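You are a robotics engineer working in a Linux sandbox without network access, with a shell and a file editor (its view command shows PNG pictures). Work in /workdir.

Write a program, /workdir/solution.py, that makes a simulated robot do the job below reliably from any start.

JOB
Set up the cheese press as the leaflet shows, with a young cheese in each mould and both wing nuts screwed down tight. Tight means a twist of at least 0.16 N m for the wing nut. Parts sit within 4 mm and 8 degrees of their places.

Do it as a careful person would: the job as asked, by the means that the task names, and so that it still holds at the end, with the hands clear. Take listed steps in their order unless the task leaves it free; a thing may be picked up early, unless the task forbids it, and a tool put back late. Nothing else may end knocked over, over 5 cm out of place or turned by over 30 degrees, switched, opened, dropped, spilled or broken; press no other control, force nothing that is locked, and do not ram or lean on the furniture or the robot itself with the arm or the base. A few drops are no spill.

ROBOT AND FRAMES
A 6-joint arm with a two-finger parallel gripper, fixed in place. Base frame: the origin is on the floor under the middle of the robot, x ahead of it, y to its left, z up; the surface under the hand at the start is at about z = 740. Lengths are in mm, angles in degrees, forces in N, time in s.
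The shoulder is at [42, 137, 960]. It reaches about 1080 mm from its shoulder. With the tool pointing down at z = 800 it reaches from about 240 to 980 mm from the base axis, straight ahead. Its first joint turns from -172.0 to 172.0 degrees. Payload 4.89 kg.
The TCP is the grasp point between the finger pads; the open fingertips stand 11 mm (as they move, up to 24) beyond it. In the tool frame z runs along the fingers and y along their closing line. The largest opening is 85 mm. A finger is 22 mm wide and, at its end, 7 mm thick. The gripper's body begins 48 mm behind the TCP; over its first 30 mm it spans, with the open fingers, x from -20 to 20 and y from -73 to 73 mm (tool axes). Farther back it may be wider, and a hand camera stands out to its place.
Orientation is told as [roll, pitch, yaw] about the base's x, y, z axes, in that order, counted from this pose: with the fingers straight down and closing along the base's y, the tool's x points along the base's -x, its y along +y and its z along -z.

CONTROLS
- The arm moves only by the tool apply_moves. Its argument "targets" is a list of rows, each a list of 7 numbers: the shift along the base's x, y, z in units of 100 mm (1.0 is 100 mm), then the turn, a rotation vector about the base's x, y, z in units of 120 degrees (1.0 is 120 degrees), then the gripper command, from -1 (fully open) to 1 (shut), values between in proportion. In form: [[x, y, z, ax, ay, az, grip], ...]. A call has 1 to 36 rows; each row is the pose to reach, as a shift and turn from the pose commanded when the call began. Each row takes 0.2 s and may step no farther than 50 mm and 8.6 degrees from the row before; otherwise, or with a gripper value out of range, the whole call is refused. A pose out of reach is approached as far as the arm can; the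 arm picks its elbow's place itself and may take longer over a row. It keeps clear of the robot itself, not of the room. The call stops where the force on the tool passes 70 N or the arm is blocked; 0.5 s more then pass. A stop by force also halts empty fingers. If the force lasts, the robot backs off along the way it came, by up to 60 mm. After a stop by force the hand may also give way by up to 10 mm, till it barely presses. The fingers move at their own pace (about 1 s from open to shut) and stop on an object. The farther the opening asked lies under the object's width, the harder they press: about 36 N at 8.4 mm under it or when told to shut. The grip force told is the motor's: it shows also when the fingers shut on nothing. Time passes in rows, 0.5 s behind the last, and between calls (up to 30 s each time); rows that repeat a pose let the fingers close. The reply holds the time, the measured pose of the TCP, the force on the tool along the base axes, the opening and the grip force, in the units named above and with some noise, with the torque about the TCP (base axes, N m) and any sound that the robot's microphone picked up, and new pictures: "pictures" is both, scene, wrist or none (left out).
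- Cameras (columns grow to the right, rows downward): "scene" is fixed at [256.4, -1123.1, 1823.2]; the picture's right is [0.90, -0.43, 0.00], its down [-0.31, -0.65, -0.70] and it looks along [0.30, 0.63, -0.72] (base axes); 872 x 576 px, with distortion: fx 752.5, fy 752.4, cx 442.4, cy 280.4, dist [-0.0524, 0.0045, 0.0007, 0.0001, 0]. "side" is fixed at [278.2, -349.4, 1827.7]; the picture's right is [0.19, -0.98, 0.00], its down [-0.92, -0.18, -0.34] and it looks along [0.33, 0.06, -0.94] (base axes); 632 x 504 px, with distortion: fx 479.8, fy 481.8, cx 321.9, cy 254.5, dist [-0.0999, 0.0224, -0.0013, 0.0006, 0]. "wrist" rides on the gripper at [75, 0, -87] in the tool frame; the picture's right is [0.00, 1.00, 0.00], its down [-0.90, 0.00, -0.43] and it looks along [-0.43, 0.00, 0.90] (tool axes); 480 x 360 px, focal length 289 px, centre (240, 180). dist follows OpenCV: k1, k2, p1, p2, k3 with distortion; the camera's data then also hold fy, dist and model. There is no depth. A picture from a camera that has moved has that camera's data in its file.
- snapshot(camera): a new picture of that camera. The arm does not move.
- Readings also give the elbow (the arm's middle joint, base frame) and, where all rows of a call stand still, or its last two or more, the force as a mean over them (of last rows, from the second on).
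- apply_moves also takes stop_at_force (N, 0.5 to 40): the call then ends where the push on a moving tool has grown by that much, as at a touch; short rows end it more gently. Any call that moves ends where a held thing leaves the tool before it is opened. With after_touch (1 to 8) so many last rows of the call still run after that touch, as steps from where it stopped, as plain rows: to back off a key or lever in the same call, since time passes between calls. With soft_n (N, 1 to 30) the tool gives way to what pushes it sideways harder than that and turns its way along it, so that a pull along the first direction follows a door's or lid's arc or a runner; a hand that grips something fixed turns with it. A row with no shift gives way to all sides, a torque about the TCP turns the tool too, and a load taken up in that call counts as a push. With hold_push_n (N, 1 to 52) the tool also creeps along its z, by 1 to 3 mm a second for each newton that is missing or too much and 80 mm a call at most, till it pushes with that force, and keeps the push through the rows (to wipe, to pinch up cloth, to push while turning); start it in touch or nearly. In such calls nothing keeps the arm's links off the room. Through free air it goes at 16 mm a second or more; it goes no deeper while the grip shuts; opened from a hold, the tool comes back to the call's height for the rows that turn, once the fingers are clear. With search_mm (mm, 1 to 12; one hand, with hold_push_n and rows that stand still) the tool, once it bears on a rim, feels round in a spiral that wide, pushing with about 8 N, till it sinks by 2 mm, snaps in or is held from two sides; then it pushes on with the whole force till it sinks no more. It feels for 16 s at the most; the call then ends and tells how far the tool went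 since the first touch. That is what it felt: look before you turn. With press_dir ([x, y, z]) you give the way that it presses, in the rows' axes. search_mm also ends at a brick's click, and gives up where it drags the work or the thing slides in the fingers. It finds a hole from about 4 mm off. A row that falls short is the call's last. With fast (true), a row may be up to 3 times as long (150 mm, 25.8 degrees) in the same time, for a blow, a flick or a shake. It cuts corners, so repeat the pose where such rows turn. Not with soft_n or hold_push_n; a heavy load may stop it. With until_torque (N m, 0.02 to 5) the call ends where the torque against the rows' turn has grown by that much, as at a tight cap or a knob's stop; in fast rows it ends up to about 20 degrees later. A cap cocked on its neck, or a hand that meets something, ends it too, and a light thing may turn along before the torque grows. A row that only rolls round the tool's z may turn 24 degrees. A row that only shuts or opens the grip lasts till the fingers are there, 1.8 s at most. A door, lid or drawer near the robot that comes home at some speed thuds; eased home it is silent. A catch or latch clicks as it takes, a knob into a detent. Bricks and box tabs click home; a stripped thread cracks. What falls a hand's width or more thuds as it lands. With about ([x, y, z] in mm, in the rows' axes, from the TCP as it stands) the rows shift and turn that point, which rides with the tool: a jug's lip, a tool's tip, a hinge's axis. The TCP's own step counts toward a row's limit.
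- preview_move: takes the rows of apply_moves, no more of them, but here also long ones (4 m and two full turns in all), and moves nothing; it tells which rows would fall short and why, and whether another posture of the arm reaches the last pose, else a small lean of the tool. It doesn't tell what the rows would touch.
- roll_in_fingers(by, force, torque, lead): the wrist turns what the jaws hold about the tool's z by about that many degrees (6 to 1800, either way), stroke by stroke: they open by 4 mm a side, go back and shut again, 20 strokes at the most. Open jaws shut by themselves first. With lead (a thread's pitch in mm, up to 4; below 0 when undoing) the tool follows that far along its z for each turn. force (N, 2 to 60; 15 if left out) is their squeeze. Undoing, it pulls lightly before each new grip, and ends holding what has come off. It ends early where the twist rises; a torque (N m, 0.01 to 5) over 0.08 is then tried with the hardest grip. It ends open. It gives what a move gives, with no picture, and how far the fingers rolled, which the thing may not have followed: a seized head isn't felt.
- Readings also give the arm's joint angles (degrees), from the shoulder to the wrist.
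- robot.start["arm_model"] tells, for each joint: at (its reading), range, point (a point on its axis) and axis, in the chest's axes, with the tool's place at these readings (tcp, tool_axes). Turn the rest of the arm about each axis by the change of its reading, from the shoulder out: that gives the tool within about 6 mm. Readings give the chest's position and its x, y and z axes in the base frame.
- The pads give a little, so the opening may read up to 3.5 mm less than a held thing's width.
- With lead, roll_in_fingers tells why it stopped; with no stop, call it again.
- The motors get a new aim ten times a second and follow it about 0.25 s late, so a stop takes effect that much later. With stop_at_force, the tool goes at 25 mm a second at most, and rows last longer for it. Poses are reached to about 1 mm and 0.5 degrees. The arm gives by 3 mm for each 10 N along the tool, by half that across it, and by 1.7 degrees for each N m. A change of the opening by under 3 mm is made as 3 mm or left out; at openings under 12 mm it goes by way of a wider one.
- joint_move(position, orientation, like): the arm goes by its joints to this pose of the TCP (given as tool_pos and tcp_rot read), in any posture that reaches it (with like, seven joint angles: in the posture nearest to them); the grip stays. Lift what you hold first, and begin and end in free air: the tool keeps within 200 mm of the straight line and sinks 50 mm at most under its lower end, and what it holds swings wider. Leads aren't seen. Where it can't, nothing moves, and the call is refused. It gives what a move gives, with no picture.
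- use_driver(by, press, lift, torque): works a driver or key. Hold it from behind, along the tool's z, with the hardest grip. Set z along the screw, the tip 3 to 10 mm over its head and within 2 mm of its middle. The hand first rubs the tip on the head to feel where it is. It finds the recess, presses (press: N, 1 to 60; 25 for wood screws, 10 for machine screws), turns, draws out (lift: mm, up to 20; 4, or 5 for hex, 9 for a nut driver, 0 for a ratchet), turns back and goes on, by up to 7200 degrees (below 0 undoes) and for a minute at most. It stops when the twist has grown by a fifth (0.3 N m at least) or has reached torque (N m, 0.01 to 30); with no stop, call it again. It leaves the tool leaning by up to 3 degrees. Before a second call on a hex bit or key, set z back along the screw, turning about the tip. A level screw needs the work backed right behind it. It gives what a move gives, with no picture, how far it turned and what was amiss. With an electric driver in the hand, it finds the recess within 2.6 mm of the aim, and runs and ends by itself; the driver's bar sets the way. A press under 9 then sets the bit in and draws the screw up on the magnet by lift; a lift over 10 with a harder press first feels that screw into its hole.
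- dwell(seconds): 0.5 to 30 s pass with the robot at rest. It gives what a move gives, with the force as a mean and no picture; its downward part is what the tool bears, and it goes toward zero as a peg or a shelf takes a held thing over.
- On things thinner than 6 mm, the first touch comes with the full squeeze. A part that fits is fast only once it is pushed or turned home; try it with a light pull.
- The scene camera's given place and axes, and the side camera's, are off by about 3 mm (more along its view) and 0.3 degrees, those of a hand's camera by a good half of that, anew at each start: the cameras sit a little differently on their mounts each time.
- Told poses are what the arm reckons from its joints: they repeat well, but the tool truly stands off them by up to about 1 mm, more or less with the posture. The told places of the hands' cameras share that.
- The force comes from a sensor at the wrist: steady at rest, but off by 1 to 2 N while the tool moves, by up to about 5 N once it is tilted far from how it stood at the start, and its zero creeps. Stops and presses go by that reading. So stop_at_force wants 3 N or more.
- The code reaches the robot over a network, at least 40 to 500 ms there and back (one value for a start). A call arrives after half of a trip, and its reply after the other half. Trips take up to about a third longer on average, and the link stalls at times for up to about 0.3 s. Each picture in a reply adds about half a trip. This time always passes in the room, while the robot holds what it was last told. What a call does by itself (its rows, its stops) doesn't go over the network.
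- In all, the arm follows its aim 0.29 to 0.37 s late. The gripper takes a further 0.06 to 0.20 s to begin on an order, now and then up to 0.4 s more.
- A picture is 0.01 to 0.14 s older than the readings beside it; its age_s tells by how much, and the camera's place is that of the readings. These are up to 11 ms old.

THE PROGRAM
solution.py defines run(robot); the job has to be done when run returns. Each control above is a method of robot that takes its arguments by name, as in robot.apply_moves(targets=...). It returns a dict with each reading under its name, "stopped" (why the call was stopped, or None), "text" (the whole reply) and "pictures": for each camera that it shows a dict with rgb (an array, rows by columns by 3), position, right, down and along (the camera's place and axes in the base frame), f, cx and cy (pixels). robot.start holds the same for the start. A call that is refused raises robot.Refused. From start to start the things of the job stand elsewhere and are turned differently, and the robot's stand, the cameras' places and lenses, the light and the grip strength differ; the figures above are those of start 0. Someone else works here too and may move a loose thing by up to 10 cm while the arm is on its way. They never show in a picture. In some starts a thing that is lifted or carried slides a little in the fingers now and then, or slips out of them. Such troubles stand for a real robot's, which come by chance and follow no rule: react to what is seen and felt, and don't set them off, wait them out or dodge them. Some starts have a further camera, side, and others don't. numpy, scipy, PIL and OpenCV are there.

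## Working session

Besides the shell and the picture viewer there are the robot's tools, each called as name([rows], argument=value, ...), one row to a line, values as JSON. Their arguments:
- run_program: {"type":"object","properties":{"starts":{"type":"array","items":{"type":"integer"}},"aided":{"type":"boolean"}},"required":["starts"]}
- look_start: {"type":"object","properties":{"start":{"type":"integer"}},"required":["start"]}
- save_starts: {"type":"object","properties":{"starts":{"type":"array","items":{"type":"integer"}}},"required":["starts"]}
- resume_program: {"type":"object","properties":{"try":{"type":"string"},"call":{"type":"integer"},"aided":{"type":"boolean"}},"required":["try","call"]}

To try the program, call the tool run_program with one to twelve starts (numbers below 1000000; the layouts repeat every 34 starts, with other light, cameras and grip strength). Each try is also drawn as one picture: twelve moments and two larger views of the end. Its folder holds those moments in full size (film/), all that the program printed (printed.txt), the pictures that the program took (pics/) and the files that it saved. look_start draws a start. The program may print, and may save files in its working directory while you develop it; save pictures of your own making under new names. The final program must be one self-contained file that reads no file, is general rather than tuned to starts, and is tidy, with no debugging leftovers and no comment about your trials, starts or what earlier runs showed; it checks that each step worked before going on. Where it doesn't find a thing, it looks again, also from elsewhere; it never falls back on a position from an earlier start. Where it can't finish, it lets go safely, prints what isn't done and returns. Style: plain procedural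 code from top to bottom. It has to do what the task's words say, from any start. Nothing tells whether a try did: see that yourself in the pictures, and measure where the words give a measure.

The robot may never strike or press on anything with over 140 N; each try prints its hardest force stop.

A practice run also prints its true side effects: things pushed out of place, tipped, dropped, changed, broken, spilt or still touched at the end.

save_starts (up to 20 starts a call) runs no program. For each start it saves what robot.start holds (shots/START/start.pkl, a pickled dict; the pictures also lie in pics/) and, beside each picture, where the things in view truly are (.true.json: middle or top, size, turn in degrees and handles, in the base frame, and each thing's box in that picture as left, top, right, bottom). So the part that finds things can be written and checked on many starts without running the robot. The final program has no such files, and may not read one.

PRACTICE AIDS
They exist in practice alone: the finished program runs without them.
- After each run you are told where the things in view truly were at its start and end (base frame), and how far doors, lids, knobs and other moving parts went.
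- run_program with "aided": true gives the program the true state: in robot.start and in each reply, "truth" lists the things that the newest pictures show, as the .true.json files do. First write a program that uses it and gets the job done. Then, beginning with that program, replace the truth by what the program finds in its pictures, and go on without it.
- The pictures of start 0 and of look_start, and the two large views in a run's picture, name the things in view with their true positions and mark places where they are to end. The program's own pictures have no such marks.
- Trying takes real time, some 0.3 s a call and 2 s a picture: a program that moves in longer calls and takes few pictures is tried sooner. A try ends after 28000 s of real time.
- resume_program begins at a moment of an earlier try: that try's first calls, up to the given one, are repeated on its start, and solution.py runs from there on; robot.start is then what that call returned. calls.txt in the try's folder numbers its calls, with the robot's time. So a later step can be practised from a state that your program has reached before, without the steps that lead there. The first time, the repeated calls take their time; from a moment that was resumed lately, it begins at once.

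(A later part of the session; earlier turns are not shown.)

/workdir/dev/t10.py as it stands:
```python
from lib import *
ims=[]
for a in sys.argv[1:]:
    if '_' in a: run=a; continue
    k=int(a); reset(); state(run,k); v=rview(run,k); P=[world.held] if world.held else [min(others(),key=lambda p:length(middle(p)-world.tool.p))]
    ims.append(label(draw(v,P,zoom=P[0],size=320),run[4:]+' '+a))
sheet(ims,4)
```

View /workdir/dev/v.png

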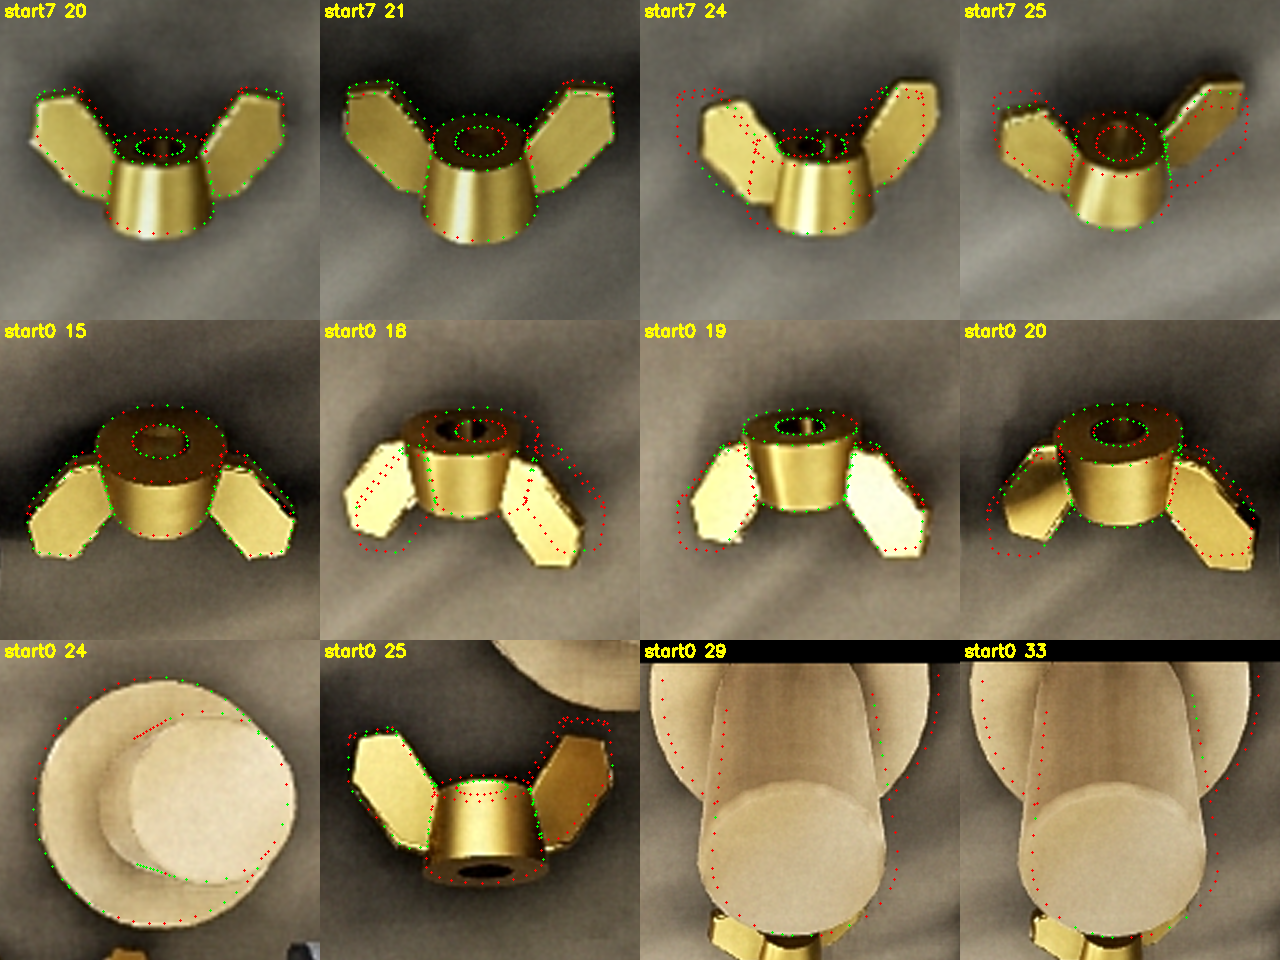

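```bash
cd /workdir/runs; echo == 5;  grep -v '^    [0-9]' 013_start5/log.txt | cut -c1-200 | head -24; echo == 2; grep -n "" 013_start2/log.txt | sed -n '/take cheese/,/not where/p' | cut -c1-220 | head -50
```

```text
== 5
find_everything cpu 0
  detect slate [([672.5, 251.4, 740.0], 90, 0)]
search_table cpu 0
  detect leaflet []
  detect tray [([432.7, 337.3, 740.0], -2, 0)]
  detect bar [([849.7, 419.5, 740.0], 90, 0)]
  detect mould [([763.5, 483.9, 740.0], 0, 0), ([460.3, 136.6, 740.0], 0, 0)]
  detect follower [([424.7, 460.8, 740.0], 0, 0), ([508.5, -115.4, 740.0], 0, 0)]
  detect cheese [([628.1, 22.4, 740.0], 0, 0), ([490.6, 637.5, 740.0], 0, 0)]
  detect spring [([560.1, 257.0, 740.0], 0, 0), ([628.6, -112.9, 740.0], 0, 0)]
  detect wing nut [([654.4, 595.6, 749.7], 25, 90), ([708.1, -60.0, 749.7], 69, 90)]
  detect leaflet []
  detect leaflet []
  detect leaflet []
  detect leaflet []
  detect leaflet []
feel_height cpu 23
  fit slate v1 [4.0, 4.0, 0, 0, 0, 8] s=0.77 moved [-1.5, -0.5, 0.0] [0.0, 0.0, 0.4] at [670.9, 250.9, 740.0] err [-2.1, 0.9, 0.0] tilt 0.0/0 dyaw 0.1
  lower short 11.9
  fit slate v6 [4.0, 4.0, 0, 0, 0, 8] s=0.69 moved [1.6, 0.3, 0.0] [0.0, 0.0, 0.1] at [672.5, 251.1, 739.9] err [-0.5, 1.1, -0.1] tilt 0.0/0 dyaw 0.2
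  fit slate v6 [2, 2, 0, 0.15, 0.15, 1] s=0.90 moved [0.2, -0.7, 0.0] [0.0, -0.0, -0.0] at [672.7, 250.4, 739.9] err [-0.3, 0.4, -0.1] tilt 0.0/0 dyaw 0.1
  gauge_rods mount [73.24, 0.19, -87.85] [-19.88, -20.02, 88.38] table 739.9 wall 893
take bar  cpu 24
!! take no way to grip the bar
== 2
48:take cheese tilt-15 c6 cpu 17
49:    31 t72.0 n11 [804.6, 556.5, 850.3] [0.0, 15.1, -103.3] F [0.6, 0.6, 0.3] T 0.01 w 65.3 0.1 
50:    32 LOOK 14
51:  fit cheese v1 [4.0, 4.0, 0, 0, 0, 0] s=0.86 moved [0.3, 0.5, 0.0] [0.0, 0.0, 0.0] at [805.5, 560.4, 740.5] err [0.5, -0.6, 0.5] tilt 0.0/0
52:    33 t73.4 n3 [804.7, 557.9, 830.1] [0.0, 15.1, -103.3] F [0.5, 0.3, 0.5] T 0.01 w 65.3 0.1 
53:    34 t76.7 n13 stop_=5 [804.4, 557.2, 785.9] [0.0, 15.1, -103.3] F [0.4, 0.4, 0.6] T 0.01 w 65.3 0.0 
54:  lower short 0.7
55:    35 LOOK 15
56:  fit cheese v1 [1.5, 1.5, 0, 0, 0, 0] s=0.86 moved [-0.0, -0.4, 0.0] [0.0, 0.0, 0.0] at [805.5, 560.1, 740.5] err [0.5, -0.9, 0.5] tilt 0.0/0
57:    36 t78.3 n2 [804.4, 557.2, 785.9] [0.0, 15.1, -103.3] F [0.4, 0.6, 0.8] T 0.0 w 50.0 1.7 
58:    37 t79.6 n2 [804.4, 557.2, 785.9] [0.0, 15.1, -103.3] F [0.5, 0.4, 0.7] T 0.0 w 54.1 0.2 
59:    38 t80.8 n2 [804.4, 557.2, 786.0] [0.0, 15.1, -103.3] F [0.3, 0.3, 0.7] T 0.0 w 49.6 5.3 
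60:    39 LOOK 16
61:  fit cheese v1 [1, 0.5, 0.1, 0.3, 0.3, 1] s=0.81 moved [-0.1, 0.1, 0.0] [-0.0, 0.0, -0.0] at [805.0, 560.2, 740.5] err [1.0, -0.8, 0.5] tilt 0.0/0
62:    40 t82.2 n3 [804.4, 557.5, 816.0] [0.1, 15.1, -103.3] F [0.9, 0.4, 0.3] T 0.0 w 47.9 0.0 
63:!! take the cheese has left the fingers
64:recover cpu 18
65:    41 t83.5 n2 [804.4, 557.5, 815.7] [0.0, 15.1, -103.3] F [0.8, 0.9, 0.3] T 0.0 w 64.9 0.1 
66:    42 t85.2 n5 [804.5, 557.0, 880.5] [0.0, 15.1, -103.3] F [0.4, 0.4, 0.6] T -0.02 w 64.9 0.0 
67:    43 t89.3 n17 [710.9, 600.7, 969.8] [0.1, -15.0, -23.0] F [-0.7, -0.4, -0.2] T 0.03 w 85.3 0.0 
68:    44 LOOK 17
69:    45 t92.3 n11 [724.2, 499.4, 970.2] [0.0, -15.2, 36.9] F [-0.2, 0.5, 0.1] T -0.05 w 85.3 0.0 
70:    46 LOOK 18
71:    47 t95.3 n11 [816.8, 460.0, 970.1] [0.0, -15.1, 97.1] F [0.7, 0.5, 0.5] T -0.01 w 85.3 0.2 
72:    48 LOOK 19
73:  fit bar v3 [4.0, 4.0, 0, 0, 0, 8] s=0.92 moved [2.0, 0.6, 0.0] [0.0, 0.0, 0.1] at [887.9, 334.9, 740.5] err [0.9, -1.1, 0.5] tilt 0.0/0 dyaw -0.1
74:  detect cheese [([812.1, 545.5, 740.5], 0, 0)]
75:take cheese tilt15 c6 cpu 21
76:    49 t100.8 n9 [811.3, 541.9, 850.4] [0.0, -15.0, 76.1] F [0.4, 0.7, 0.9] T -0.02 w 65.3 0.0 
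77:    50 LOOK 20
78:  fit cheese v1 [4.0, 4.0, 0, 0, 0, 0] s=0.86 moved [-0.1, 0.2, 0.0] [0.0, 0.0, 0.0] at [812.0, 545.6, 740.5] err [1.0, -0.4, 0.5] tilt 0.0/0
79:    51 t102.2 n3 [811.1, 542.4, 830.1] [0.0, -15.0, 76.1] F [0.8, 0.6, 0.5] T 0.0 w 65.3 0.0 
80:    52 t105.5 n13 stop_=5 [811.1, 542.3, 785.2] [0.0, -15.0, 76.1] F [0.2, 0.4, 1.0] T 0.0 w 65.3 0.1 
81:  lower short 0.0
82:    53 LOOK 21
83:  fit cheese v1 [1.5, 1.5, 0, 0, 0, 0] s=0.01 moved [-0.3, -0.2, 0.0] [0.0, 0.0, 0.0] at [811.7, 545.5, 740.5] err [-51.3, -82.5, 0.5] tilt 0.0/0
84:!! take the cheese is not where it was
96:take cheese tilt-44 c18 cpu 23
97:    62 t123.8 n22 [825.1, 618.3, 907.5] [-27.8, 25.5, 133.1] F [-1.7, 0.2, 1.2] T -0.07 w 65.3 0.0 
98:    63 t126.7 n11 [855.2, 627.1, 848.3] [-0.2, 44.2, -174.4] F [-1.3, -0.1, 0.8] T -0.04 w 65.3 0.0 
99:    64 LOOK 25
100:  fit cheese v1 [4.0, 4.0, 0, 0, 0, 0] s=0.81 moved [-0.7, -0.2, 0.0] [0.0, 0.0, 0.0] at [864.2, 627.8, 740.5] err [1.2, -0.2, 0.5] tilt 0.0/0
101:    65 t128.1 n3 [854.1, 626.3, 828.3] [-0.2, 44.2, -174.4] F [-1.5, 0.2, 1.4] T -0.07 w 65.3 0.1 
102:    66 t131.4 n13 stop_=5 [854.7, 627.3, 783.4] [-0.2, 44.2, -174.4] F [-1.3, 0.2, 1.4] T -0.06 w 65.3 0.0 
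103:  lower short 0.2
104:    67 LOOK 26
105:  fit cheese v1 [1.5, 1.5, 0, 0, 0, 0] s=0.82 moved [0.3, 0.1, 0.0] [0.0, 0.0, 0.0] at [864.5, 627.9, 740.5] err [1.5, -0.1, 0.5] tilt 0.0/0
106:    68 t133.9 n2 [854.6, 627.2, 783.3] [-0.1, 44.1, -173.8] F [-1.3, 0.1, 1.1] T -0.03 w 50.3 7.0 
107:    69 LOOK 27
108:  fit cheese v1 [1, 0.5, 0.1, 0.3, 0.3, 1] s=0.72 moved [0.1, 0.0, 0.1] [0.0, 0.0, -0.0] at [864.5, 628.3, 740.6] err [0.5, -0.7, 0.6] tilt 0.0/0
```

```bash
cd /workdir/runs; echo == 3;  grep -n "" 013_start3/log.txt | grep -B7 -A3 '!! take the mould' | cut -c1-200 | head -40;  grep -n "" 013_start3/log.txt | grep -B16 -A3 '!! take the cheese\|!! insert the cheese' | cut -c1-220 | head -40;  for s in 3 10 14; do echo == $s; grep -n "" 013_start$s/log.txt | grep -A2 'check_seated spring' | cut -c1-200; done
```

```text
== 3
50:    32 LOOK 14
51:  fit mould v1 [4.0, 4.0, 0, 0, 0, 0] s=0.83 moved [-2.4, 2.7, 0.0] [0.0, 0.0, 0.0] at [944.6, 489.3, 739.8] err [-0.4, 0.3, -0.2] tilt 0.0/0
52:    33 t84.3 n3 [941.8, 487.8, 848.7] [0.0, 24.9, -149.1] F [0.1, -0.2, 1.2] T 0.02 w 74.4 0.0 
53:    34 t88.0 n13 stop_=5 [942.7, 488.2, 803.6] [0.0, 24.9, -149.1] F [0.1, -0.2, 1.3] T 0.03 w 74.4 0.1 
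54:  lower short 0.2
55:    35 LOOK 15
56:  fit mould v1 [1.5, 1.5, 0, 0, 0, 0] s=0.45 moved [-0.1, -0.3, 0.0] [0.0, 0.0, 0.0] at [944.5, 489.0, 739.8] err [-0.5, -0.0, -0.2] tilt 0.0/0
57:!! take the mould is not where it was
58:recover cpu 17
59:    36 t90.0 n2 [942.7, 488.2, 803.7] [0.0, 24.9, -149.1] F [0.1, -0.1, 1.3] T 0.03 w 74.4 0.1 
60:    37 t92.0 n5 [942.5, 488.1, 868.0] [0.0, 24.9, -149.1] F [-0.1, 0.2, 0.9] T -0.02 w 74.4 0.1 
--
69:    45 LOOK 19
70:  fit mould v1 [4.0, 4.0, 0, 0, 0, 0] s=0.75 moved [0.7, 0.2, 0.0] [0.0, 0.0, 0.0] at [945.2, 489.5, 739.8] err [0.2, 0.5, -0.2] tilt 0.0/0
71:    46 t112.4 n3 [942.4, 487.8, 848.4] [-0.1, -30.2, 33.1] F [0.1, -0.1, 1.6] T 0.01 w 74.4 0.0 
72:    47 t116.1 n13 stop_=5 [943.0, 488.2, 803.2] [-0.1, -30.2, 33.1] F [-0.2, 0.1, 1.7] T -0.01 w 74.4 0.0 
73:  lower short 0.1
74:    48 LOOK 20
75:  fit mould v1 [1.5, 1.5, 0, 0, 0, 0] s=0.44 moved [0.6, 0.4, 0.0] [0.0, 0.0, 0.0] at [945.9, 489.9, 739.8] err [0.9, 0.9, -0.2] tilt 0.0/0
76:!! take the mould is not where it was
77:recover cpu 20
78:    49 t118.0 n2 [943.0, 488.2, 803.3] [-0.1, -30.2, 33.1] F [-0.1, 0.1, 1.5] T 0.0 w 74.4 0.1 
79:    50 t120.0 n5 [942.9, 488.0, 868.1] [-0.1, -30.2, 33.1] F [-0.1, -0.1, 0.9] T -0.01 w 74.4 0.1 
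--
88:    58 LOOK 24
89:  fit mould v1 [4.0, 4.0, 0, 0, 0, 0] s=0.76 moved [0.0, -0.2, 0.0] [0.0, 0.0, 0.0] at [945.2, 489.2, 739.8] err [0.2, 0.2, -0.2] tilt 0.0/0
90:    59 t138.5 n3 [942.4, 487.7, 848.4] [0.0, -30.0, 33.0] F [-0.3, 0.1, 1.2] T 0.0 w 74.4 0.0 
91:    60 t142.2 n13 stop_=5 [943.2, 488.1, 803.0] [0.0, -30.0, 33.0] F [-0.1, -0.4, 1.5] T 0.03 w 74.4 0.1 
92:  lower short -0.1
93:    61 LOOK 25
94:  fit mould v1 [1.5, 1.5, 0, 0, 0, 0] s=0.47 moved [0.8, 0.6, 0.0] [0.0, 0.0, 0.0] at [946.0, 489.8, 739.8] err [1.0, 0.8, -0.2] tilt 0.0/0
95:!! take the mould is not where it was
96:recover cpu 22
97:    62 t144.1 n2 [943.1, 488.1, 803.0] [0.0, -30.0, 33.0] F [-0.2, -0.3, 1.6] T 0.02 w 74.4 0.1 
98:    63 t146.1 n5 [943.2, 488.0, 867.8] [0.0, -30.0, 33.0] F [-0.1, -0.1, 0.5] T -0.01 w 74.4 0.0 
--
107:    71 LOOK 29
108:  fit mould v1 [4.0, 4.0, 0, 0, 0, 0] s=0.87 moved [0.2, -0.0, 0.0] [0.0, 0.0, 0.0] at [945.4, 489.2, 739.8] err [0.4, 0.2, -0.2] tilt 0.0/0
109:    72 t164.5 n3 [942.9, 487.3, 848.1] [-0.1, -29.9, 33.1] F [-0.2, -0.2, 1.3] T 0.02 w 74.4 0.0 
110:    73 t168.1 n13 stop_=5 [943.1, 487.5, 803.4] [-0.1, -29.9, 33.1] F [-0.4, -0.1, 1.5] T 0.01 w 74.4 0.0 
321:    190 t422.2 n13 [523.6, 488.6, 849.9] [0.0, 0.0, 76.5] F [0.2, -0.2, 0.4] T 0.01 w 65.6 0.1 
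322:    191 LOOK 70
323:  fit cheese v1 [4.0, 4.0, 0, 0, 0, 0] s=0.86 moved [-0.4, 0.8, 0.0] [0.0, 0.0, 0.0] at [523.1, 489.5, 739.8] err [0.1, -0.5, -0.2] tilt 0.0/0
324:    192 t424.4 n3 [522.9, 489.7, 830.2] [0.0, 0.0, 76.5] F [0.1, -0.2, 0.1] T 0.01 w 65.6 0.1 
325:    193 t428.0 n13 stop_=5 [523.0, 489.6, 784.8] [0.0, 0.0, 76.5] F [0.4, -0.1, 0.1] T 0.0 w 65.6 0.2 
326:  lower short -0.1
327:    194 LOOK 71
328:  fit cheese v1 [1.5, 1.5, 0, 0, 0, 0] s=0.86 moved [0.1, 0.6, 0.0] [0.0, 0.0, 0.0] at [523.1, 490.1, 739.8] err [0.1, 0.1, -0.2] tilt 0.0/0
329:    195 t430.4 n2 [523.0, 489.6, 784.9] [0.0, 0.0, 76.5] F [0.5, -0.3, 0.3] T 0.0 w 49.5 2.8 
330:    196 t432.0 n2 [523.0, 489.6, 784.9] [0.0, 0.0, 76.5] F [0.3, -0.3, 0.1] T 0.0 w 54.3 0.0 
331:    197 t433.6 n2 [523.0, 489.6, 784.9] [0.0, 0.0, 76.5] F [-0.1, -0.1, 0.2] T 0.01 w 49.5 2.8 
332:    198 t435.2 n2 [523.0, 489.6, 784.9] [0.0, 0.0, 76.5] F [0.4, -0.4, 0.4] T 0.0 w 53.7 0.1 
333:    199 t436.8 n2 [523.0, 489.6, 784.9] [0.0, 0.0, 76.5] F [0.3, -0.5, 0.2] T 0.0 w 49.5 5.7 
334:    200 LOOK 72
335:  fit cheese v1 [1, 0.5, 0.1, 0.3, 0.3, 1] s=0.81 moved [-0.0, 0.0, -0.0] [0.0, -0.0, -0.0] at [523.1, 490.1, 739.8] err [0.1, 0.1, -0.2] tilt 0.0/0
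336:    201 t439.1 n3 [522.9, 489.5, 815.2] [0.0, 0.0, 76.5] F [0.3, -0.4, -0.3] T -0.01 w 47.5 0.1 stopped in row 3: the held thing left the tool; the commanded pose is now the measured one
337:!! take the cheese has left the fingers
338:!! put_in the cheese has left the fingers
339:recover cpu 34
340:    202 t440.9 n2 [522.9, 489.5, 815.1] [0.0, 0.0, 76.5] F [0.3, -0.5, -0.4] T -0.01 w 65.6 0.1 
== 3
508:check_seated spring slate  cpu 42
509:    300 LOOK 107
510:  fit spring v1 [1.5, 1.5, 1.5, 1, 1, 0] s=0.73 moved [0.4, 0.2, -0.1] [-0.1, 0.3, -0.0] at [733.6, 198.9, 885.9] err [-0.4, -0.1, -0.1] tilt 0.1/0
--
540:check_seated spring slate  cpu 43
541:    316 LOOK 112
542:  fit spring v1 [1.5, 1.5, 1.5, 1, 1, 0] s=0.46 moved [-0.1, 0.0, -0.1] [-0.0, 0.1, 0.0] at [716.5, 431.4, 881.1] err [0.6, 2.5, -4.9] tilt 0.3/0
== 10
408:check_seated spring slate  cpu 30
409:    231 LOOK 81
410:  fit spring v1 [1.5, 1.5, 1.5, 1, 1, 0] s=0.48 moved [-1.3, -0.3, -0.4] [0.1, -0.1, -0.0] at [680.8, 188.6, 879.5] err [-1.1, -1.4, -6.5] tilt 0.2/0
--
459:check_seated spring slate  cpu 31
460:    261 LOOK 90
461:  fit spring v1 [1.5, 1.5, 1.5, 1, 1, 0] s=0.60 moved [-0.7, 1.0, -0.4] [-0.1, -0.1, -0.0] at [684.8, 186.0, 874.7] err [2.8, -4.0, -11.3] tilt 0.1/0
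--
601:check_seated spring slate  cpu 37
602:    342 LOOK 116
603:  fit spring v1 [1.5, 1.5, 1.5, 1, 1, 0] s=0.53 moved [0.1, -0.3, -0.1] [0.0, 0.0, -0.0] at [681.1, 189.0, 885.4] err [0.0, -1.0, -0.6] tilt 0.3/0
--
630:check_seated spring slate  cpu 37
631:    358 LOOK 121
632:  fit spring v1 [1.5, 1.5, 1.5, 1, 1, 0] s=0.66 moved [0.2, -0.6, -0.0] [0.2, 0.0, 0.0] at [661.5, 419.4, 883.5] err [0.6, -0.7, -2.5] tilt 0.4/0
== 14
381:check_seated spring slate  cpu 23
382:    217 LOOK 76
383:  fit spring v1 [1.5, 1.5, 1.5, 1, 1, 0] s=0.75 moved [0.1, -0.0, -0.3] [-0.1, 0.2, 0.0] at [691.4, -120.3, 885.7] err [0.3, 1.7, -0.3] tilt 0.2/0
--
409:check_seated spring slate  cpu 24
410:    232 LOOK 81
411:  fit spring v1 [1.5, 1.5, 1.5, 1, 1, 0] s=0.71 moved [-0.0, -0.4, -0.4] [-0.0, -0.2, 0.0] at [676.1, 110.5, 885.9] err [0.0, 0.4, -0.1] tilt 0.2/0
```

```bash
cd /workdir/runs; for f in 01[03]_start*/log.txt; do python3 - $f <<'E'
import sys,re
L=open(sys.argv[1]).read().split('\n')
for i,l in enumerate(L):
    if l.startswith('take cheese'):
        out=[]
        for m in L[i+1:i+26]:
            if m.startswith(('take','recover','check_seated')): break
            r=re.search(r' w ([\d.]+) ([\d.]+)',m)
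            if r and float(r[1])<56: out.append(f'{r[1]}/{r[2]}')
            if m.startswith('!!'): out.append(m[-22:])
        print(sys.argv[1][:11],l[12:19],' '.join(out))
E
done; grep -n "" 013_start10/log.txt | sed -n '385,470p' | grep -v "^[0-9]*:    [0-9]* t" | cut -c1-190
```

```text
010_start10 tilt0 c 50.8/7.0 50.8/7.1 50.8/7.0 50.8/7.0 50.8/18.1
010_start10 tilt0 c 50.8/4.7 50.8/4.8 50.8/5.2 50.8/4.5 50.8/4.8
010_start33 tilt0 c 50.8/6.2 50.8/6.2 50.8/6.3 50.8/6.0 50.8/6.0
010_start33 tilt0 c 50.4/6.3 50.4/6.8 50.4/6.6 50.4/6.0 50.4/6.1
013_start10 tilt0 c 50.0/3.9 50.0/4.4 50.0/3.7 50.0/3.6 50.0/4.0
013_start10 tilt0 c 50.0/2.7 54.7/0.1 50.0/4.8 50.0/5.9 50.0/5.1 50.0/5.6 50.0/5.6
013_start14 tilt0 c 49.6/2.2 54.2/0.1 49.6/6.2 49.6/6.6 49.6/6.5 49.6/5.7 49.6/5.9
013_start14 tilt0 c 49.9/1.7 53.6/0.0 49.6/5.2 49.6/5.2 49.6/5.2 49.6/5.2 49.6/5.0
013_start2/ tilt-15 50.0/1.7 54.1/0.2 49.6/5.3 47.9/0.0 e has left the fingers
013_start2/ tilt15  se is not where it was
013_start2/ tilt-44 50.3/7.0 50.3/7.5 50.3/7.4 50.3/7.0 50.3/6.9
013_start3/ tilt0 c 49.5/3.2 49.5/2.7 49.5/3.1 49.5/2.7 49.5/2.2
013_start3/ tilt0 c 49.5/2.8 54.3/0.0 49.5/2.8 53.7/0.1 49.5/5.7 47.5/0.1 e has left the fingers e has left the fingers
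013_start3/ tilt0 c 49.9/1.7 53.9/0.0 49.5/5.2 49.5/3.7 49.5/4.9 49.5/5.3 49.5/4.6
385:    217 LOOK 77
386:  fit spring v1 [4.0, 4.0, 0, 0, 0, 0] s=0.77 moved [1.8, -1.4, 0.0] [0.0, 0.0, 0.0] at [465.2, 98.9, 739.4] err [-0.8, 0.9, -0.6] tilt 0.0/0
389:  lower short -0.1
390:    220 LOOK 78
391:  fit spring v1 [1.5, 1.5, 0, 0, 0, 0] s=0.74 moved [0.3, 0.5, 0.0] [0.0, 0.0, 0.0] at [465.5, 99.4, 739.4] err [-0.5, 1.4, -0.6] tilt 0.0/0
393:    222 LOOK 79
394:  fit spring v1 [1, 0.5, 0.1, 0.3, 0.3, 1] s=0.72 moved [0.1, -0.0, 0.0] [0.0, 0.0, 0.0] at [465.5, 99.4, 739.4] err [-0.5, 0.4, -0.6] tilt 0.0/0
396:insert spring slate   cpu 30
398:    225 LOOK 80
399:  fit spring v1 [0.1, 0.1, 0.1, 0.1, 0.3, 0.2] s=0.70 moved [-0.0, -0.0, -0.0] [0.0, -0.0, -0.0] at [680.8, 189.8, 951.9] err [-0.2, 0.7, -1.1] tilt 0.5/0
400:  check_grasp support 0.70/0.72 grasp [-0.8, -0.1, 38.5] err [-0.2, 0.7, -1.1] tilt 0.5/0
401:  check_base slate support 0.91
404:  lower short 12.1
408:check_seated spring slate  cpu 30
409:    231 LOOK 81
410:  fit spring v1 [1.5, 1.5, 1.5, 1, 1, 0] s=0.48 moved [-1.3, -0.3, -0.4] [0.1, -0.1, -0.0] at [680.8, 188.6, 879.5] err [-1.1, -1.4, -6.5] tilt 0.2/0
411:!! check_seated the spring does not sit in its place
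412:!! put_in the spring does not sit in its place
413:recover cpu 30
417:    235 LOOK 82
419:    237 LOOK 83
421:    239 LOOK 84
422:put_in spring slate  cpu 31
423:take spring tilt0 c0 cpu 31
425:    241 LOOK 85
426:  fit spring v1 [4.0, 4.0, 0, 0, 0, 0] s=0.63 moved [2.1, -0.2, 0.0] [0.0, 0.0, 0.0] at [682.9, 188.4, 879.5] err [1.0, -1.6, -6.5] tilt 0.2/0
429:  lower short -0.1
430:    244 LOOK 86
431:  fit spring v1 [1.5, 1.5, 0, 0, 0, 0] s=0.63 moved [1.6, -1.7, 0.0] [0.0, 0.0, 0.0] at [684.5, 186.7, 879.5] err [2.6, -3.3, -6.5] tilt 0.2/0
433:    246 LOOK 87
434:  fit spring v1 [1, 0.5, 0.1, 0.3, 0.3, 1] s=0.59 moved [0.2, -0.3, 0.0] [0.0, -0.0, -0.0] at [684.8, 186.5, 879.5] err [2.8, -3.5, -6.5] tilt 0.2/0
436:insert spring slate   cpu 31
438:    249 LOOK 88
439:  fit spring v1 [0.1, 0.1, 0.1, 0.1, 0.3, 0.2] s=0.72 moved [0.0, -0.0, 0.0] [-0.0, -0.0, 0.0] at [680.7, 189.3, 952.3] err [2.7, -3.7, -6.7] tilt 0.2/1
440:  check_grasp support 0.72/0.59 grasp [-2.0, -0.1, 38.5] err [2.7, -3.7, -6.7] tilt 0.2/1
441:  check_base slate support 0.74
444:  lower short 34.7
447:insert spring slate   cpu 31
449:    255 LOOK 89
450:  fit spring v1 [0.1, 0.1, 0.1, 0.1, 0.3, 0.2] s=0.57 moved [0.0, 0.0, -0.0] [-0.0, -0.0, 0.0] at [680.9, 189.6, 952.6] err [4.0, -4.3, -7.4] tilt 0.1/5
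451:  check_grasp support 0.57/0.59 grasp [-2.1, -0.1, 38.5] err [4.0, -4.3, -7.4] tilt 0.1/5
452:  check_base slate support 0.73
455:  lower short 34.4
459:check_seated spring slate  cpu 31
460:    261 LOOK 90
461:  fit spring v1 [1.5, 1.5, 1.5, 1, 1, 0] s=0.60 moved [-0.7, 1.0, -0.4] [-0.1, -0.1, -0.0] at [684.8, 186.0, 874.7] err [2.8, -4.0, -11.3] tilt 0.1/0
462:!! check_seated the spring does not sit in its place
463:!! put_in the spring does not sit in its place
464:recover cpu 31
468:    265 LOOK 91
470:    267 LOOK 92
```

```bash
cd /workdir/dev; python3 t10.py 013_start3 14 15 20 25 013_start10 78 79 80 81 88 89 90 113
```

```text
(no output)
```

View /workdir/dev/v.png

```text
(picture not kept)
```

```bash
cd /workdir/runs; sed -n '402,407p;442,446p;453,458p' 013_start10/log.txt | cut -c1-330; echo; sed -n '530,541p' 013_start3/log.txt | cut -c1-330; grep -c "searc=" 013_start*/log.txt; grep -n "" 013_start14/log.txt | sed -n '/^[0-9]*:put_in wing/,$p' | cut -c1-260 | head -90
```

```text
    226 t484.0 n3 [680.6, 188.7, 978.1] [0.2, 0.2, 84.4] F [-0.1, 0.3, 0.2] T 0.04 w 19.2 16.9 
    227 t488.7 n24 stop_=4 [681.4, 188.3, 936.1] [0.2, 0.2, 84.4] F [0.6, 0.9, 1.4] T 0.03 w 19.2 15.9 stopped in row 19: the force on the tool changed by as much as was asked; the commanded pose now lies on the row's line, as far along as the tool got
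  lower short 12.1
    228 t494.5 n5 hold_=3 searc=3 [682.1, 188.1, 918.4] [0.3, 0.2, 84.4] F [-0.4, 0.6, 2.5] T 0.04 w 18.3 14.4 the tool went since the first touch: [0.7, 0.0, -17.7] | stopped in row 5: it sank and bears again, or is held from two sides; the commanded pose is now the measured one
    229 t496.2 n2 [682.1, 188.1, 918.4] [0.3, 0.2, 84.4] F [-0.5, 0.5, 0.9] T 0.05 w 34.0 0.0 
    230 t498.1 n5 [681.8, 188.2, 982.9] [0.3, 0.2, 84.4] F [-0.4, 0.5, 0.1] T 0.04 w 34.0 0.1 
    250 t527.4 n3 [679.3, 190.6, 977.9] [0.0, -0.1, -43.0] F [-0.1, 0.5, 0.6] T 0.04 w 19.2 15.9 
    251 t530.9 n22 stop_=4 [679.8, 190.5, 958.6] [0.0, -0.1, -43.0] F [-0.3, 0.2, 0.8] T 0.04 w 18.3 14.7 stopped in row 14: the force on the tool changed by as much as was asked; the commanded pose now lies on the row's line, as far along as the tool got
  lower short 34.7
    252 t541.8 n5 hold_=3 searc=3 [683.6, 186.6, 930.3] [0.2, -0.6, -43.0] F [0.1, 0.2, 0.9] T 0.04 w 18.3 15.2 the tool went since the first touch: [3.9, -4.1, -28.2] | stopped in row 5: it sank and bears again, or is held from two sides; the commanded pose is now the measured one
    253 t543.7 n5 [683.5, 186.5, 980.7] [0.2, -0.6, -43.0] F [-0.3, 0.3, -0.2] T 0.03 w 18.3 14.7 
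    256 t547.2 n3 [679.4, 191.1, 977.9] [0.0, -0.2, -43.0] F [0.3, 0.3, 0.7] T 0.03 w 18.3 15.1 
    257 t550.8 n22 stop_=4 [679.9, 191.3, 958.3] [0.0, -0.2, -43.0] F [0.3, 0.2, 0.9] T 0.03 w 18.3 15.2 stopped in row 14: the force on the tool changed by as much as was asked; the commanded pose now lies on the row's line, as far along as the tool got
  lower short 34.4
    258 t563.7 n5 hold_=3 searc=3 [683.9, 186.5, 913.6] [0.0, -0.1, -43.0] F [-0.3, -0.1, 2.0] T 0.05 w 18.3 15.2 the tool went since the first touch: [4.3, -4.5, -44.7]
    259 t565.6 n2 [684.5, 187.2, 912.5] [0.0, -0.1, -43.0] F [0.0, 0.5, 0.2] T 0.04 w 34.0 0.0 
    260 t567.6 n5 [684.3, 186.7, 977.8] [0.0, -0.1, -43.0] F [0.7, 0.0, -0.4] T 0.0 w 34.0 0.1 

  fit spring v1 [3, 0.2, 3, 0.1, 5, 0.5] s=0.54 moved [-0.0, -1.0, -0.5] [-10.4, 0.3, 0.0] at [716.0, 426.3, 949.1] err [0.1, -1.8, -5.2] tilt 10.2/0
  fit spring v1 [3, 0.2, 3, 0.1, 5, 0.5] s=0.57 moved [-0.1, -2.5, 0.9] [-9.7, 0.3, 0.0] at [716.0, 425.0, 946.4] err [0.0, -3.3, -7.8] tilt 9.5/0
  check_grasp support 0.76/0.73 grasp [-1.6, -0.1, 38.9] err [0.1, -1.6, -0.9] tilt 2.7/0
  check_base slate support 0.86
    311 t668.9 n3 [716.1, 429.3, 979.1] [-0.3, 2.8, -91.8] F [0.1, -0.5, -0.1] T 0.02 w 19.6 16.3 
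    312 t672.1 n24 stop_=4 [716.9, 429.6, 966.1] [-0.3, 2.8, -91.8] F [0.6, -0.4, 0.9] T 0.03 w 19.6 16.4 stopped in row 12: the force on the tool changed by as much as was asked; the commanded pose now lies on the row's line, as far along as the tool got
  lower short 41.4
    313 t681.5 n5 hold_=3 searc=3 [716.9, 431.1, 920.1] [-0.3, 2.8, -91.7] F [0.2, -0.3, 2.7] T 0.02 w 18.5 16.5 the tool went since the first touch: [0.0, 1.4, -46.2]
    314 t683.3 n2 [717.0, 431.0, 918.9] [-0.3, 2.8, -91.7] F [0.1, -0.3, 0.5] T 0.03 w 34.1 0.0 
    315 t685.4 n5 [717.1, 431.0, 983.4] [-0.3, 2.8, -91.7] F [0.2, -0.3, -0.5] T 0.01 w 34.1 0.1 
check_seated spring slate  cpu 43
    316 LOOK 112
013_start0/log.txt:0
013_start10/log.txt:7
013_start14/log.txt:0
013_start2/log.txt:0
013_start3/log.txt:1
013_start33/log.txt:0
013_start5/log.txt:0
013_start7/log.txt:0
412:put_in wing nut slate  cpu 24
413:take wing nut tilt0 c0 cpu 24
414:    233 t454.7 n14 [657.9, 244.6, 836.8] [0.0, -0.1, 145.3] F [0.2, 0.5, -0.2] T 0.01 w 56.1 0.1 
415:    234 LOOK 82
416:  fit wing nut v1 [4.0, 4.0, 0, 0, 0, 8] s=0.85 moved [0.1, 0.2, 0.0] [0.0, -0.0, 0.3] at [658.2, 245.2, 740.1] err [-0.8, 0.2, 0.5] tilt 0.0/0 dyaw 0.5
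417:    235 t456.3 n3 [658.0, 245.4, 817.1] [0.0, -0.1, 145.3] F [0.2, 0.6, -0.5] T 0.01 w 56.1 0.1 
418:    236 t459.6 n13 stop_=5 [658.3, 245.3, 772.2] [0.0, -0.1, 145.3] F [0.0, 0.7, 0.1] T 0.0 w 56.1 0.0 
419:  lower short 0.2
420:    237 LOOK 83
421:  fit wing nut v1 [1.5, 1.5, 0, 0, 0, 8] s=0.76 moved [-0.2, 0.0, 0.0] [-0.0, 0.0, -0.1] at [658.0, 245.2, 740.1] err [-1.0, 0.2, 0.5] tilt 0.0/0 dyaw 0.4
422:    238 t462.1 n2 [658.4, 245.3, 772.5] [0.0, -0.1, 145.7] F [0.1, 0.7, 0.3] T 0.01 w 44.0 31.0 
423:    239 LOOK 84
424:  fit wing nut v1 [1, 0.5, 0.1, 0.3, 0.3, 1] s=0.72 moved [0.1, -0.0, 0.0] [-0.0, 0.0, -0.1] at [658.2, 245.5, 740.1] err [-0.8, 0.5, -0.5] tilt 0.0/0 dyaw 0.2
425:    240 t463.6 n3 [658.4, 245.5, 802.1] [0.0, -0.1, 145.7] F [0.5, 0.6, -0.8] T 0.0 w 44.0 30.4 
426:insert wing nut slate   cpu 24
427:    241 t468.3 n19 [691.6, -120.7, 985.8] [0.3, 0.0, 79.5] F [0.1, 0.9, -0.7] T -0.01 w 44.0 30.8 
428:    242 LOOK 85
429:  fit wing nut v1 [0.1, 0.1, 0.1, 0.1, 0.3, 0.2] s=0.75 moved [-0.0, -0.0, -0.0] [0.0, -0.0, 0.0] at [691.5, -120.5, 953.4] err [-0.5, 0.5, -0.2] tilt 0.3/0 dyaw 0.1
430:  check_grasp support 0.75/0.72 grasp [-0.2, -0.0, 32.4] err [-0.5, 0.5, -0.2] tilt 0.3/0 dyaw 0.1
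431:  check_base slate support 0.91
432:    243 t469.9 n3 [691.5, -120.7, 972.7] [0.3, 0.0, 79.5] F [0.2, 0.9, -0.2] T 0.01 w 44.0 30.5 
433:    244 t472.7 n10 stop_=4 [691.4, -120.8, 958.7] [0.3, 0.1, 79.5] F [-0.7, 0.1, -0.4] T 0.0 w 44.0 30.4 stopped in row 10: the force on the tool changed by as much as was asked; the commanded pose now lies on the row's line, as far along as the tool got
434:  lower short -0.3
435:    245 t475.9 n12 hold_=3 [691.2, -120.5, 957.9] [0.3, -0.1, -160.9] F [0.5, 0.8, 2.8] T 0.03 w 44.0 30.8 
436:    246 t477.1 n2 [691.2, -120.5, 957.9] [0.3, -0.1, -161.0] F [0.0, 0.4, 2.8] T 0.02 w 44.0 30.9 
437:    247 t478.4 n3 [691.2, -120.5, 957.9] [0.2, -0.1, -160.8] F [0.3, 0.3, -3.0] T -0.04 w 44.0 30.9 
438:    248 t479.4 n1 [691.2, -120.6, 957.9] [0.2, -0.1, -160.8] F [-0.4, 0.5, 2.2] T -0.03 w 44.0 30.7 
439:  start_thread True
440:    249 t480.9 n2 [691.2, -120.5, 957.0] [0.2, -0.1, -160.8] F [0.0, 0.5, 0.1] T 0.0 w 56.4 0.1 
441:    250 t482.7 n5 [691.2, -120.7, 1022.1] [0.2, -0.1, -160.8] F [-0.2, 0.2, -0.7] T -0.01 w 56.4 0.0 
442:check_seated wing nut slate  cpu 24
443:    251 LOOK 86
444:  fit wing nut v1 [1.5, 1.5, 1.5, 1, 1, 2] s=0.86 moved [0.1, -0.0, 0.2] [-0.0, -0.0, -0.2] at [691.1, -120.8, 925.7] err [0.1, 0.2, 0.0] tilt 0.2/0 dyaw -0.5
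445:put_in wing nut slate  cpu 25
446:take wing nut tilt0 c0 cpu 25
447:    252 t488.1 n22 [702.4, -207.2, 974.8] [-0.2, 0.0, 4.5] F [0.0, 0.5, 0.0] T 0.02 w 56.4 0.1 
448:    253 t492.9 n20 [709.3, -256.1, 835.6] [-0.2, -0.2, 99.5] F [-0.3, 0.4, 0.0] T 0.0 w 56.4 0.1 
449:    254 LOOK 87
450:  fit wing nut v1 [4.0, 4.0, 0, 0, 0, 8] s=0.86 moved [0.1, 0.1, 0.0] [-0.0, 0.0, 0.5] at [708.8, -255.3, 740.1] err [0.8, 0.7, 0.5] tilt 0.0/0 dyaw 0.7
451:    255 t494.4 n3 [709.0, -255.8, 816.3] [-0.2, -0.2, 99.5] F [0.1, 0.7, 0.0] T 0.0 w 56.4 0.2 
452:    256 t497.8 n13 stop_=5 [708.6, -254.9, 771.2] [-0.2, -0.2, 99.5] F [0.3, 0.2, -0.1] T 0.0 w 56.4 0.1 
453:  lower short -0.8
454:    257 LOOK 88
455:  fit wing nut v1 [1.5, 1.5, 0, 0, 0, 8] s=0.78 moved [-0.0, 0.5, 0.0] [0.0, -0.0, -0.7] at [708.7, -254.9, 740.1] err [0.7, 1.1, 0.5] tilt 0.0/0 dyaw 0.1
456:    258 t499.7 n2 [708.6, -254.9, 771.5] [-0.2, -0.2, 99.7] F [0.4, 0.1, -0.2] T 0.0 w 44.0 31.1 
457:    259 LOOK 89
458:  fit wing nut v1 [1, 0.5, 0.1, 0.3, 0.3, 1] s=0.77 moved [0.0, 0.0, 0.0] [0.0, 0.0, -0.0] at [708.7, -254.9, 740.1] err [-0.3, 1.1, -0.5] tilt 0.0/0 dyaw 0.0
459:    260 t501.2 n3 [708.6, -255.0, 801.4] [-0.2, -0.2, 99.7] F [0.0, 0.6, -0.8] T 0.0 w 44.0 30.1 
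460:insert wing nut slate   cpu 25
461:    261 t506.5 n22 [676.0, 111.0, 984.0] [-0.2, -0.2, 100.3] F [-0.1, 0.4, -0.9] T 0.01 w 44.0 30.6 
462:    262 LOOK 90
463:  fit wing nut v1 [0.1, 0.1, 0.1, 0.1, 0.3, 0.2] s=0.84 moved [-0.0, -0.0, -0.0] [0.0, 0.0, 0.0] at [676.1, 111.0, 952.6] err [0.1, 1.0, -0.0] tilt 0.0/0 dyaw -0.4
464:  check_grasp support 0.84/0.77 grasp [0.1, 0.0, 31.4] err [0.1, 1.0, -0.0] tilt 0.0/0 dyaw -0.4
465:  check_base slate support 0.98
466:    263 t508.1 n3 [676.0, 111.1, 971.0] [-0.2, -0.2, 100.3] F [-0.1, 0.0, -0.7] T 0.0 w 44.0 30.4 
467:    264 t510.9 n10 stop_=4 [675.7, 111.3, 957.6] [-0.2, -0.2, 100.3] F [-0.9, 1.0, -0.4] T 0.01 w 44.0 30.4 stopped in row 10: the force on the tool changed by as much as was asked; the commanded pose now lies on the row's line, as far along as the tool go
468:  lower short -0.4
469:    265 t514.1 n12 hold_=3 [675.6, 110.4, 956.9] [-0.2, -0.2, -139.8] F [-0.6, 0.5, 3.3] T 0.04 w 44.0 30.6 
470:    266 t515.2 n2 [675.6, 110.4, 956.9] [-0.2, -0.2, -139.9] F [-0.4, 0.6, 3.1] T 0.03 w 44.0 30.3 
471:    267 t516.6 n3 [675.6, 110.4, 956.9] [-0.2, -0.2, -139.7] F [-0.1, 0.3, -2.8] T -0.04 w 44.0 31.1 
472:    268 t517.6 n1 [675.6, 110.4, 956.9] [-0.2, -0.2, -139.7] F [-0.7, 0.6, 2.4] T -0.04 w 44.0 30.2 
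473:  start_thread True
474:    269 t518.9 n2 [675.6, 110.4, 955.9] [-0.2, -0.2, -139.7] F [0.1, 0.2, 0.2] T 0.0 w 56.4 0.0 
475:    270 t520.7 n5 [675.4, 110.4, 1020.8] [-0.2, -0.2, -139.7] F [0.2, 0.2, -0.8] T -0.01 w 56.4 0.1 
476:check_seated wing nut slate  cpu 25
477:    271 LOOK 91
478:  fit wing nut v1 [1.5, 1.5, 1.5, 1, 1, 2] s=0.84 moved [0.1, 0.1, -0.1] [-0.1, -0.1, 0.0] at [675.6, 110.5, 925.4] err [-0.4, 0.6, -0.2] tilt 0.1/0 dyaw -0.3
479:screw_down wing nut cpu 25
480:    272 t526.1 n22 [686.2, -40.8, 1006.0] [-0.1, -0.1, 23.0] F [0.1, 0.6, -0.4] T -0.01 w 56.4 0.1 
481:    273 t529.4 n13 [691.5, -120.6, 997.7] [0.0, -0.1, 108.5] F [0.1, 0.4, -0.2] T 0.0 w 56.4 0.0 
482:    274 t532.6 n12 stop_=5 [691.4, -120.5, 953.5] [0.0, -0.1, 108.4] F [-0.4, 0.6, -0.1] T -0.01 w 56.4 0.0 
483:  lower short -0.8
484:    275 t534.5 n2 [691.2, -120.6, 953.6] [0.0, 0.0, 108.4] F [-1.5, 0.0, 0.2] T -0.01 w 18.9 30.9 
485:    276 t542.3 n23 until=0.11 [691.4, -120.3, 952.9] [-0.1, 0.1, -71.4] F [-0.2, 0.1, -0.1] T 0.04 w 18.9 30.6 
486:    277 t544.1 n2 [691.4, -120.3, 952.9] [-0.1, 0.1, -71.4] F [-0.1, 0.2, -0.3] T 0.01 w 54.9 0.1 
487:    278 t546.5 n8 [691.4, -120.3, 952.9] [0.1, 0.1, 108.6] F [-0.2, 0.4, -0.3] T 0.01 w 54.9 0.2 
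488:    279 t548.4 n2 [691.4, -120.3, 952.9] [0.1, 0.1, 108.6] F [-0.1, 0.6, -0.1] T 0.0 w 18.9 30.7 
489:    280 t554.6 n23 until=0.11 [691.1, -120.7, 952.1] [0.1, 0.0, -71.4] F [-0.3, 0.5, -0.4] T 0.04 w 18.9 30.5 
490:    281 t556.3 n2 [691.1, -120.7, 952.1] [0.1, 0.0, -71.4] F [-0.1, 0.5, -0.4] T 0.0 w 54.9 0.0 
491:    282 t558.7 n8 [691.1, -120.6, 952.1] [-0.1, 0.1, 108.8] F [-0.2, 0.6, -0.4] T 0.0 w 54.9 0.1 
492:    283 t560.5 n2 [691.0, -120.7, 952.1] [-0.1, 0.1, 108.7] F [-0.5, 0.5, -0.6] T 0.0 w 18.9 30.9 
493:    284 t567.4 n23 until=0.11 [691.0, -120.7, 951.7] [-0.1, 0.0, -71.4] F [-0.2, 0.4, -0.5] T 0.04 w 18.9 31.0 
494:    285 t569.2 n2 [691.0, -120.7, 951.7] [-0.1, 0.0, -71.4] F [-0.1, 0.5, -0.2] T 0.0 w 54.9 0.0 
495:    286 t571.5 n8 [691.1, -120.6, 951.7] [0.0, 0.0, 108.7] F [0.1, 0.6, -0.3] T 0.01 w 54.9 0.0 
496:    287 t573.5 n2 [691.0, -120.6, 951.7] [0.1, 0.0, 108.6] F [-0.1, 0.3, -0.3] T 0.01 w 18.9 30.8 
497:    288 t579.6 n23 until=0.11 [691.1, -120.8, 951.0] [-0.1, 0.1, -71.3] F [-0.3, 0.0, -0.4] T 0.04 w 18.9 30.6 
498:    289 t581.4 n2 [691.1, -120.7, 951.0] [-0.1, 0.1, -71.2] F [-0.3, 0.4, -0.4] T 0.01 w 54.9 0.1 
499:    290 t583.8 n8 [691.2, -120.8, 950.9] [0.1, 0.2, 108.7] F [-0.5, 0.6, -0.2] T 0.0 w 54.9 0.1 
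500:    291 t585.7 n2 [691.2, -120.8, 951.0] [0.1, 0.2, 108.7] F [-0.6, 0.4, -0.1] T 0.0 w 18.9 30.4 
501:    292 t592.3 n23 until=0.11 [691.0, -120.6, 950.3] [0.1, 0.1, -71.4] F [-0.2, 0.4, -0.5] T 0.05 w 18.9 30.5 
```

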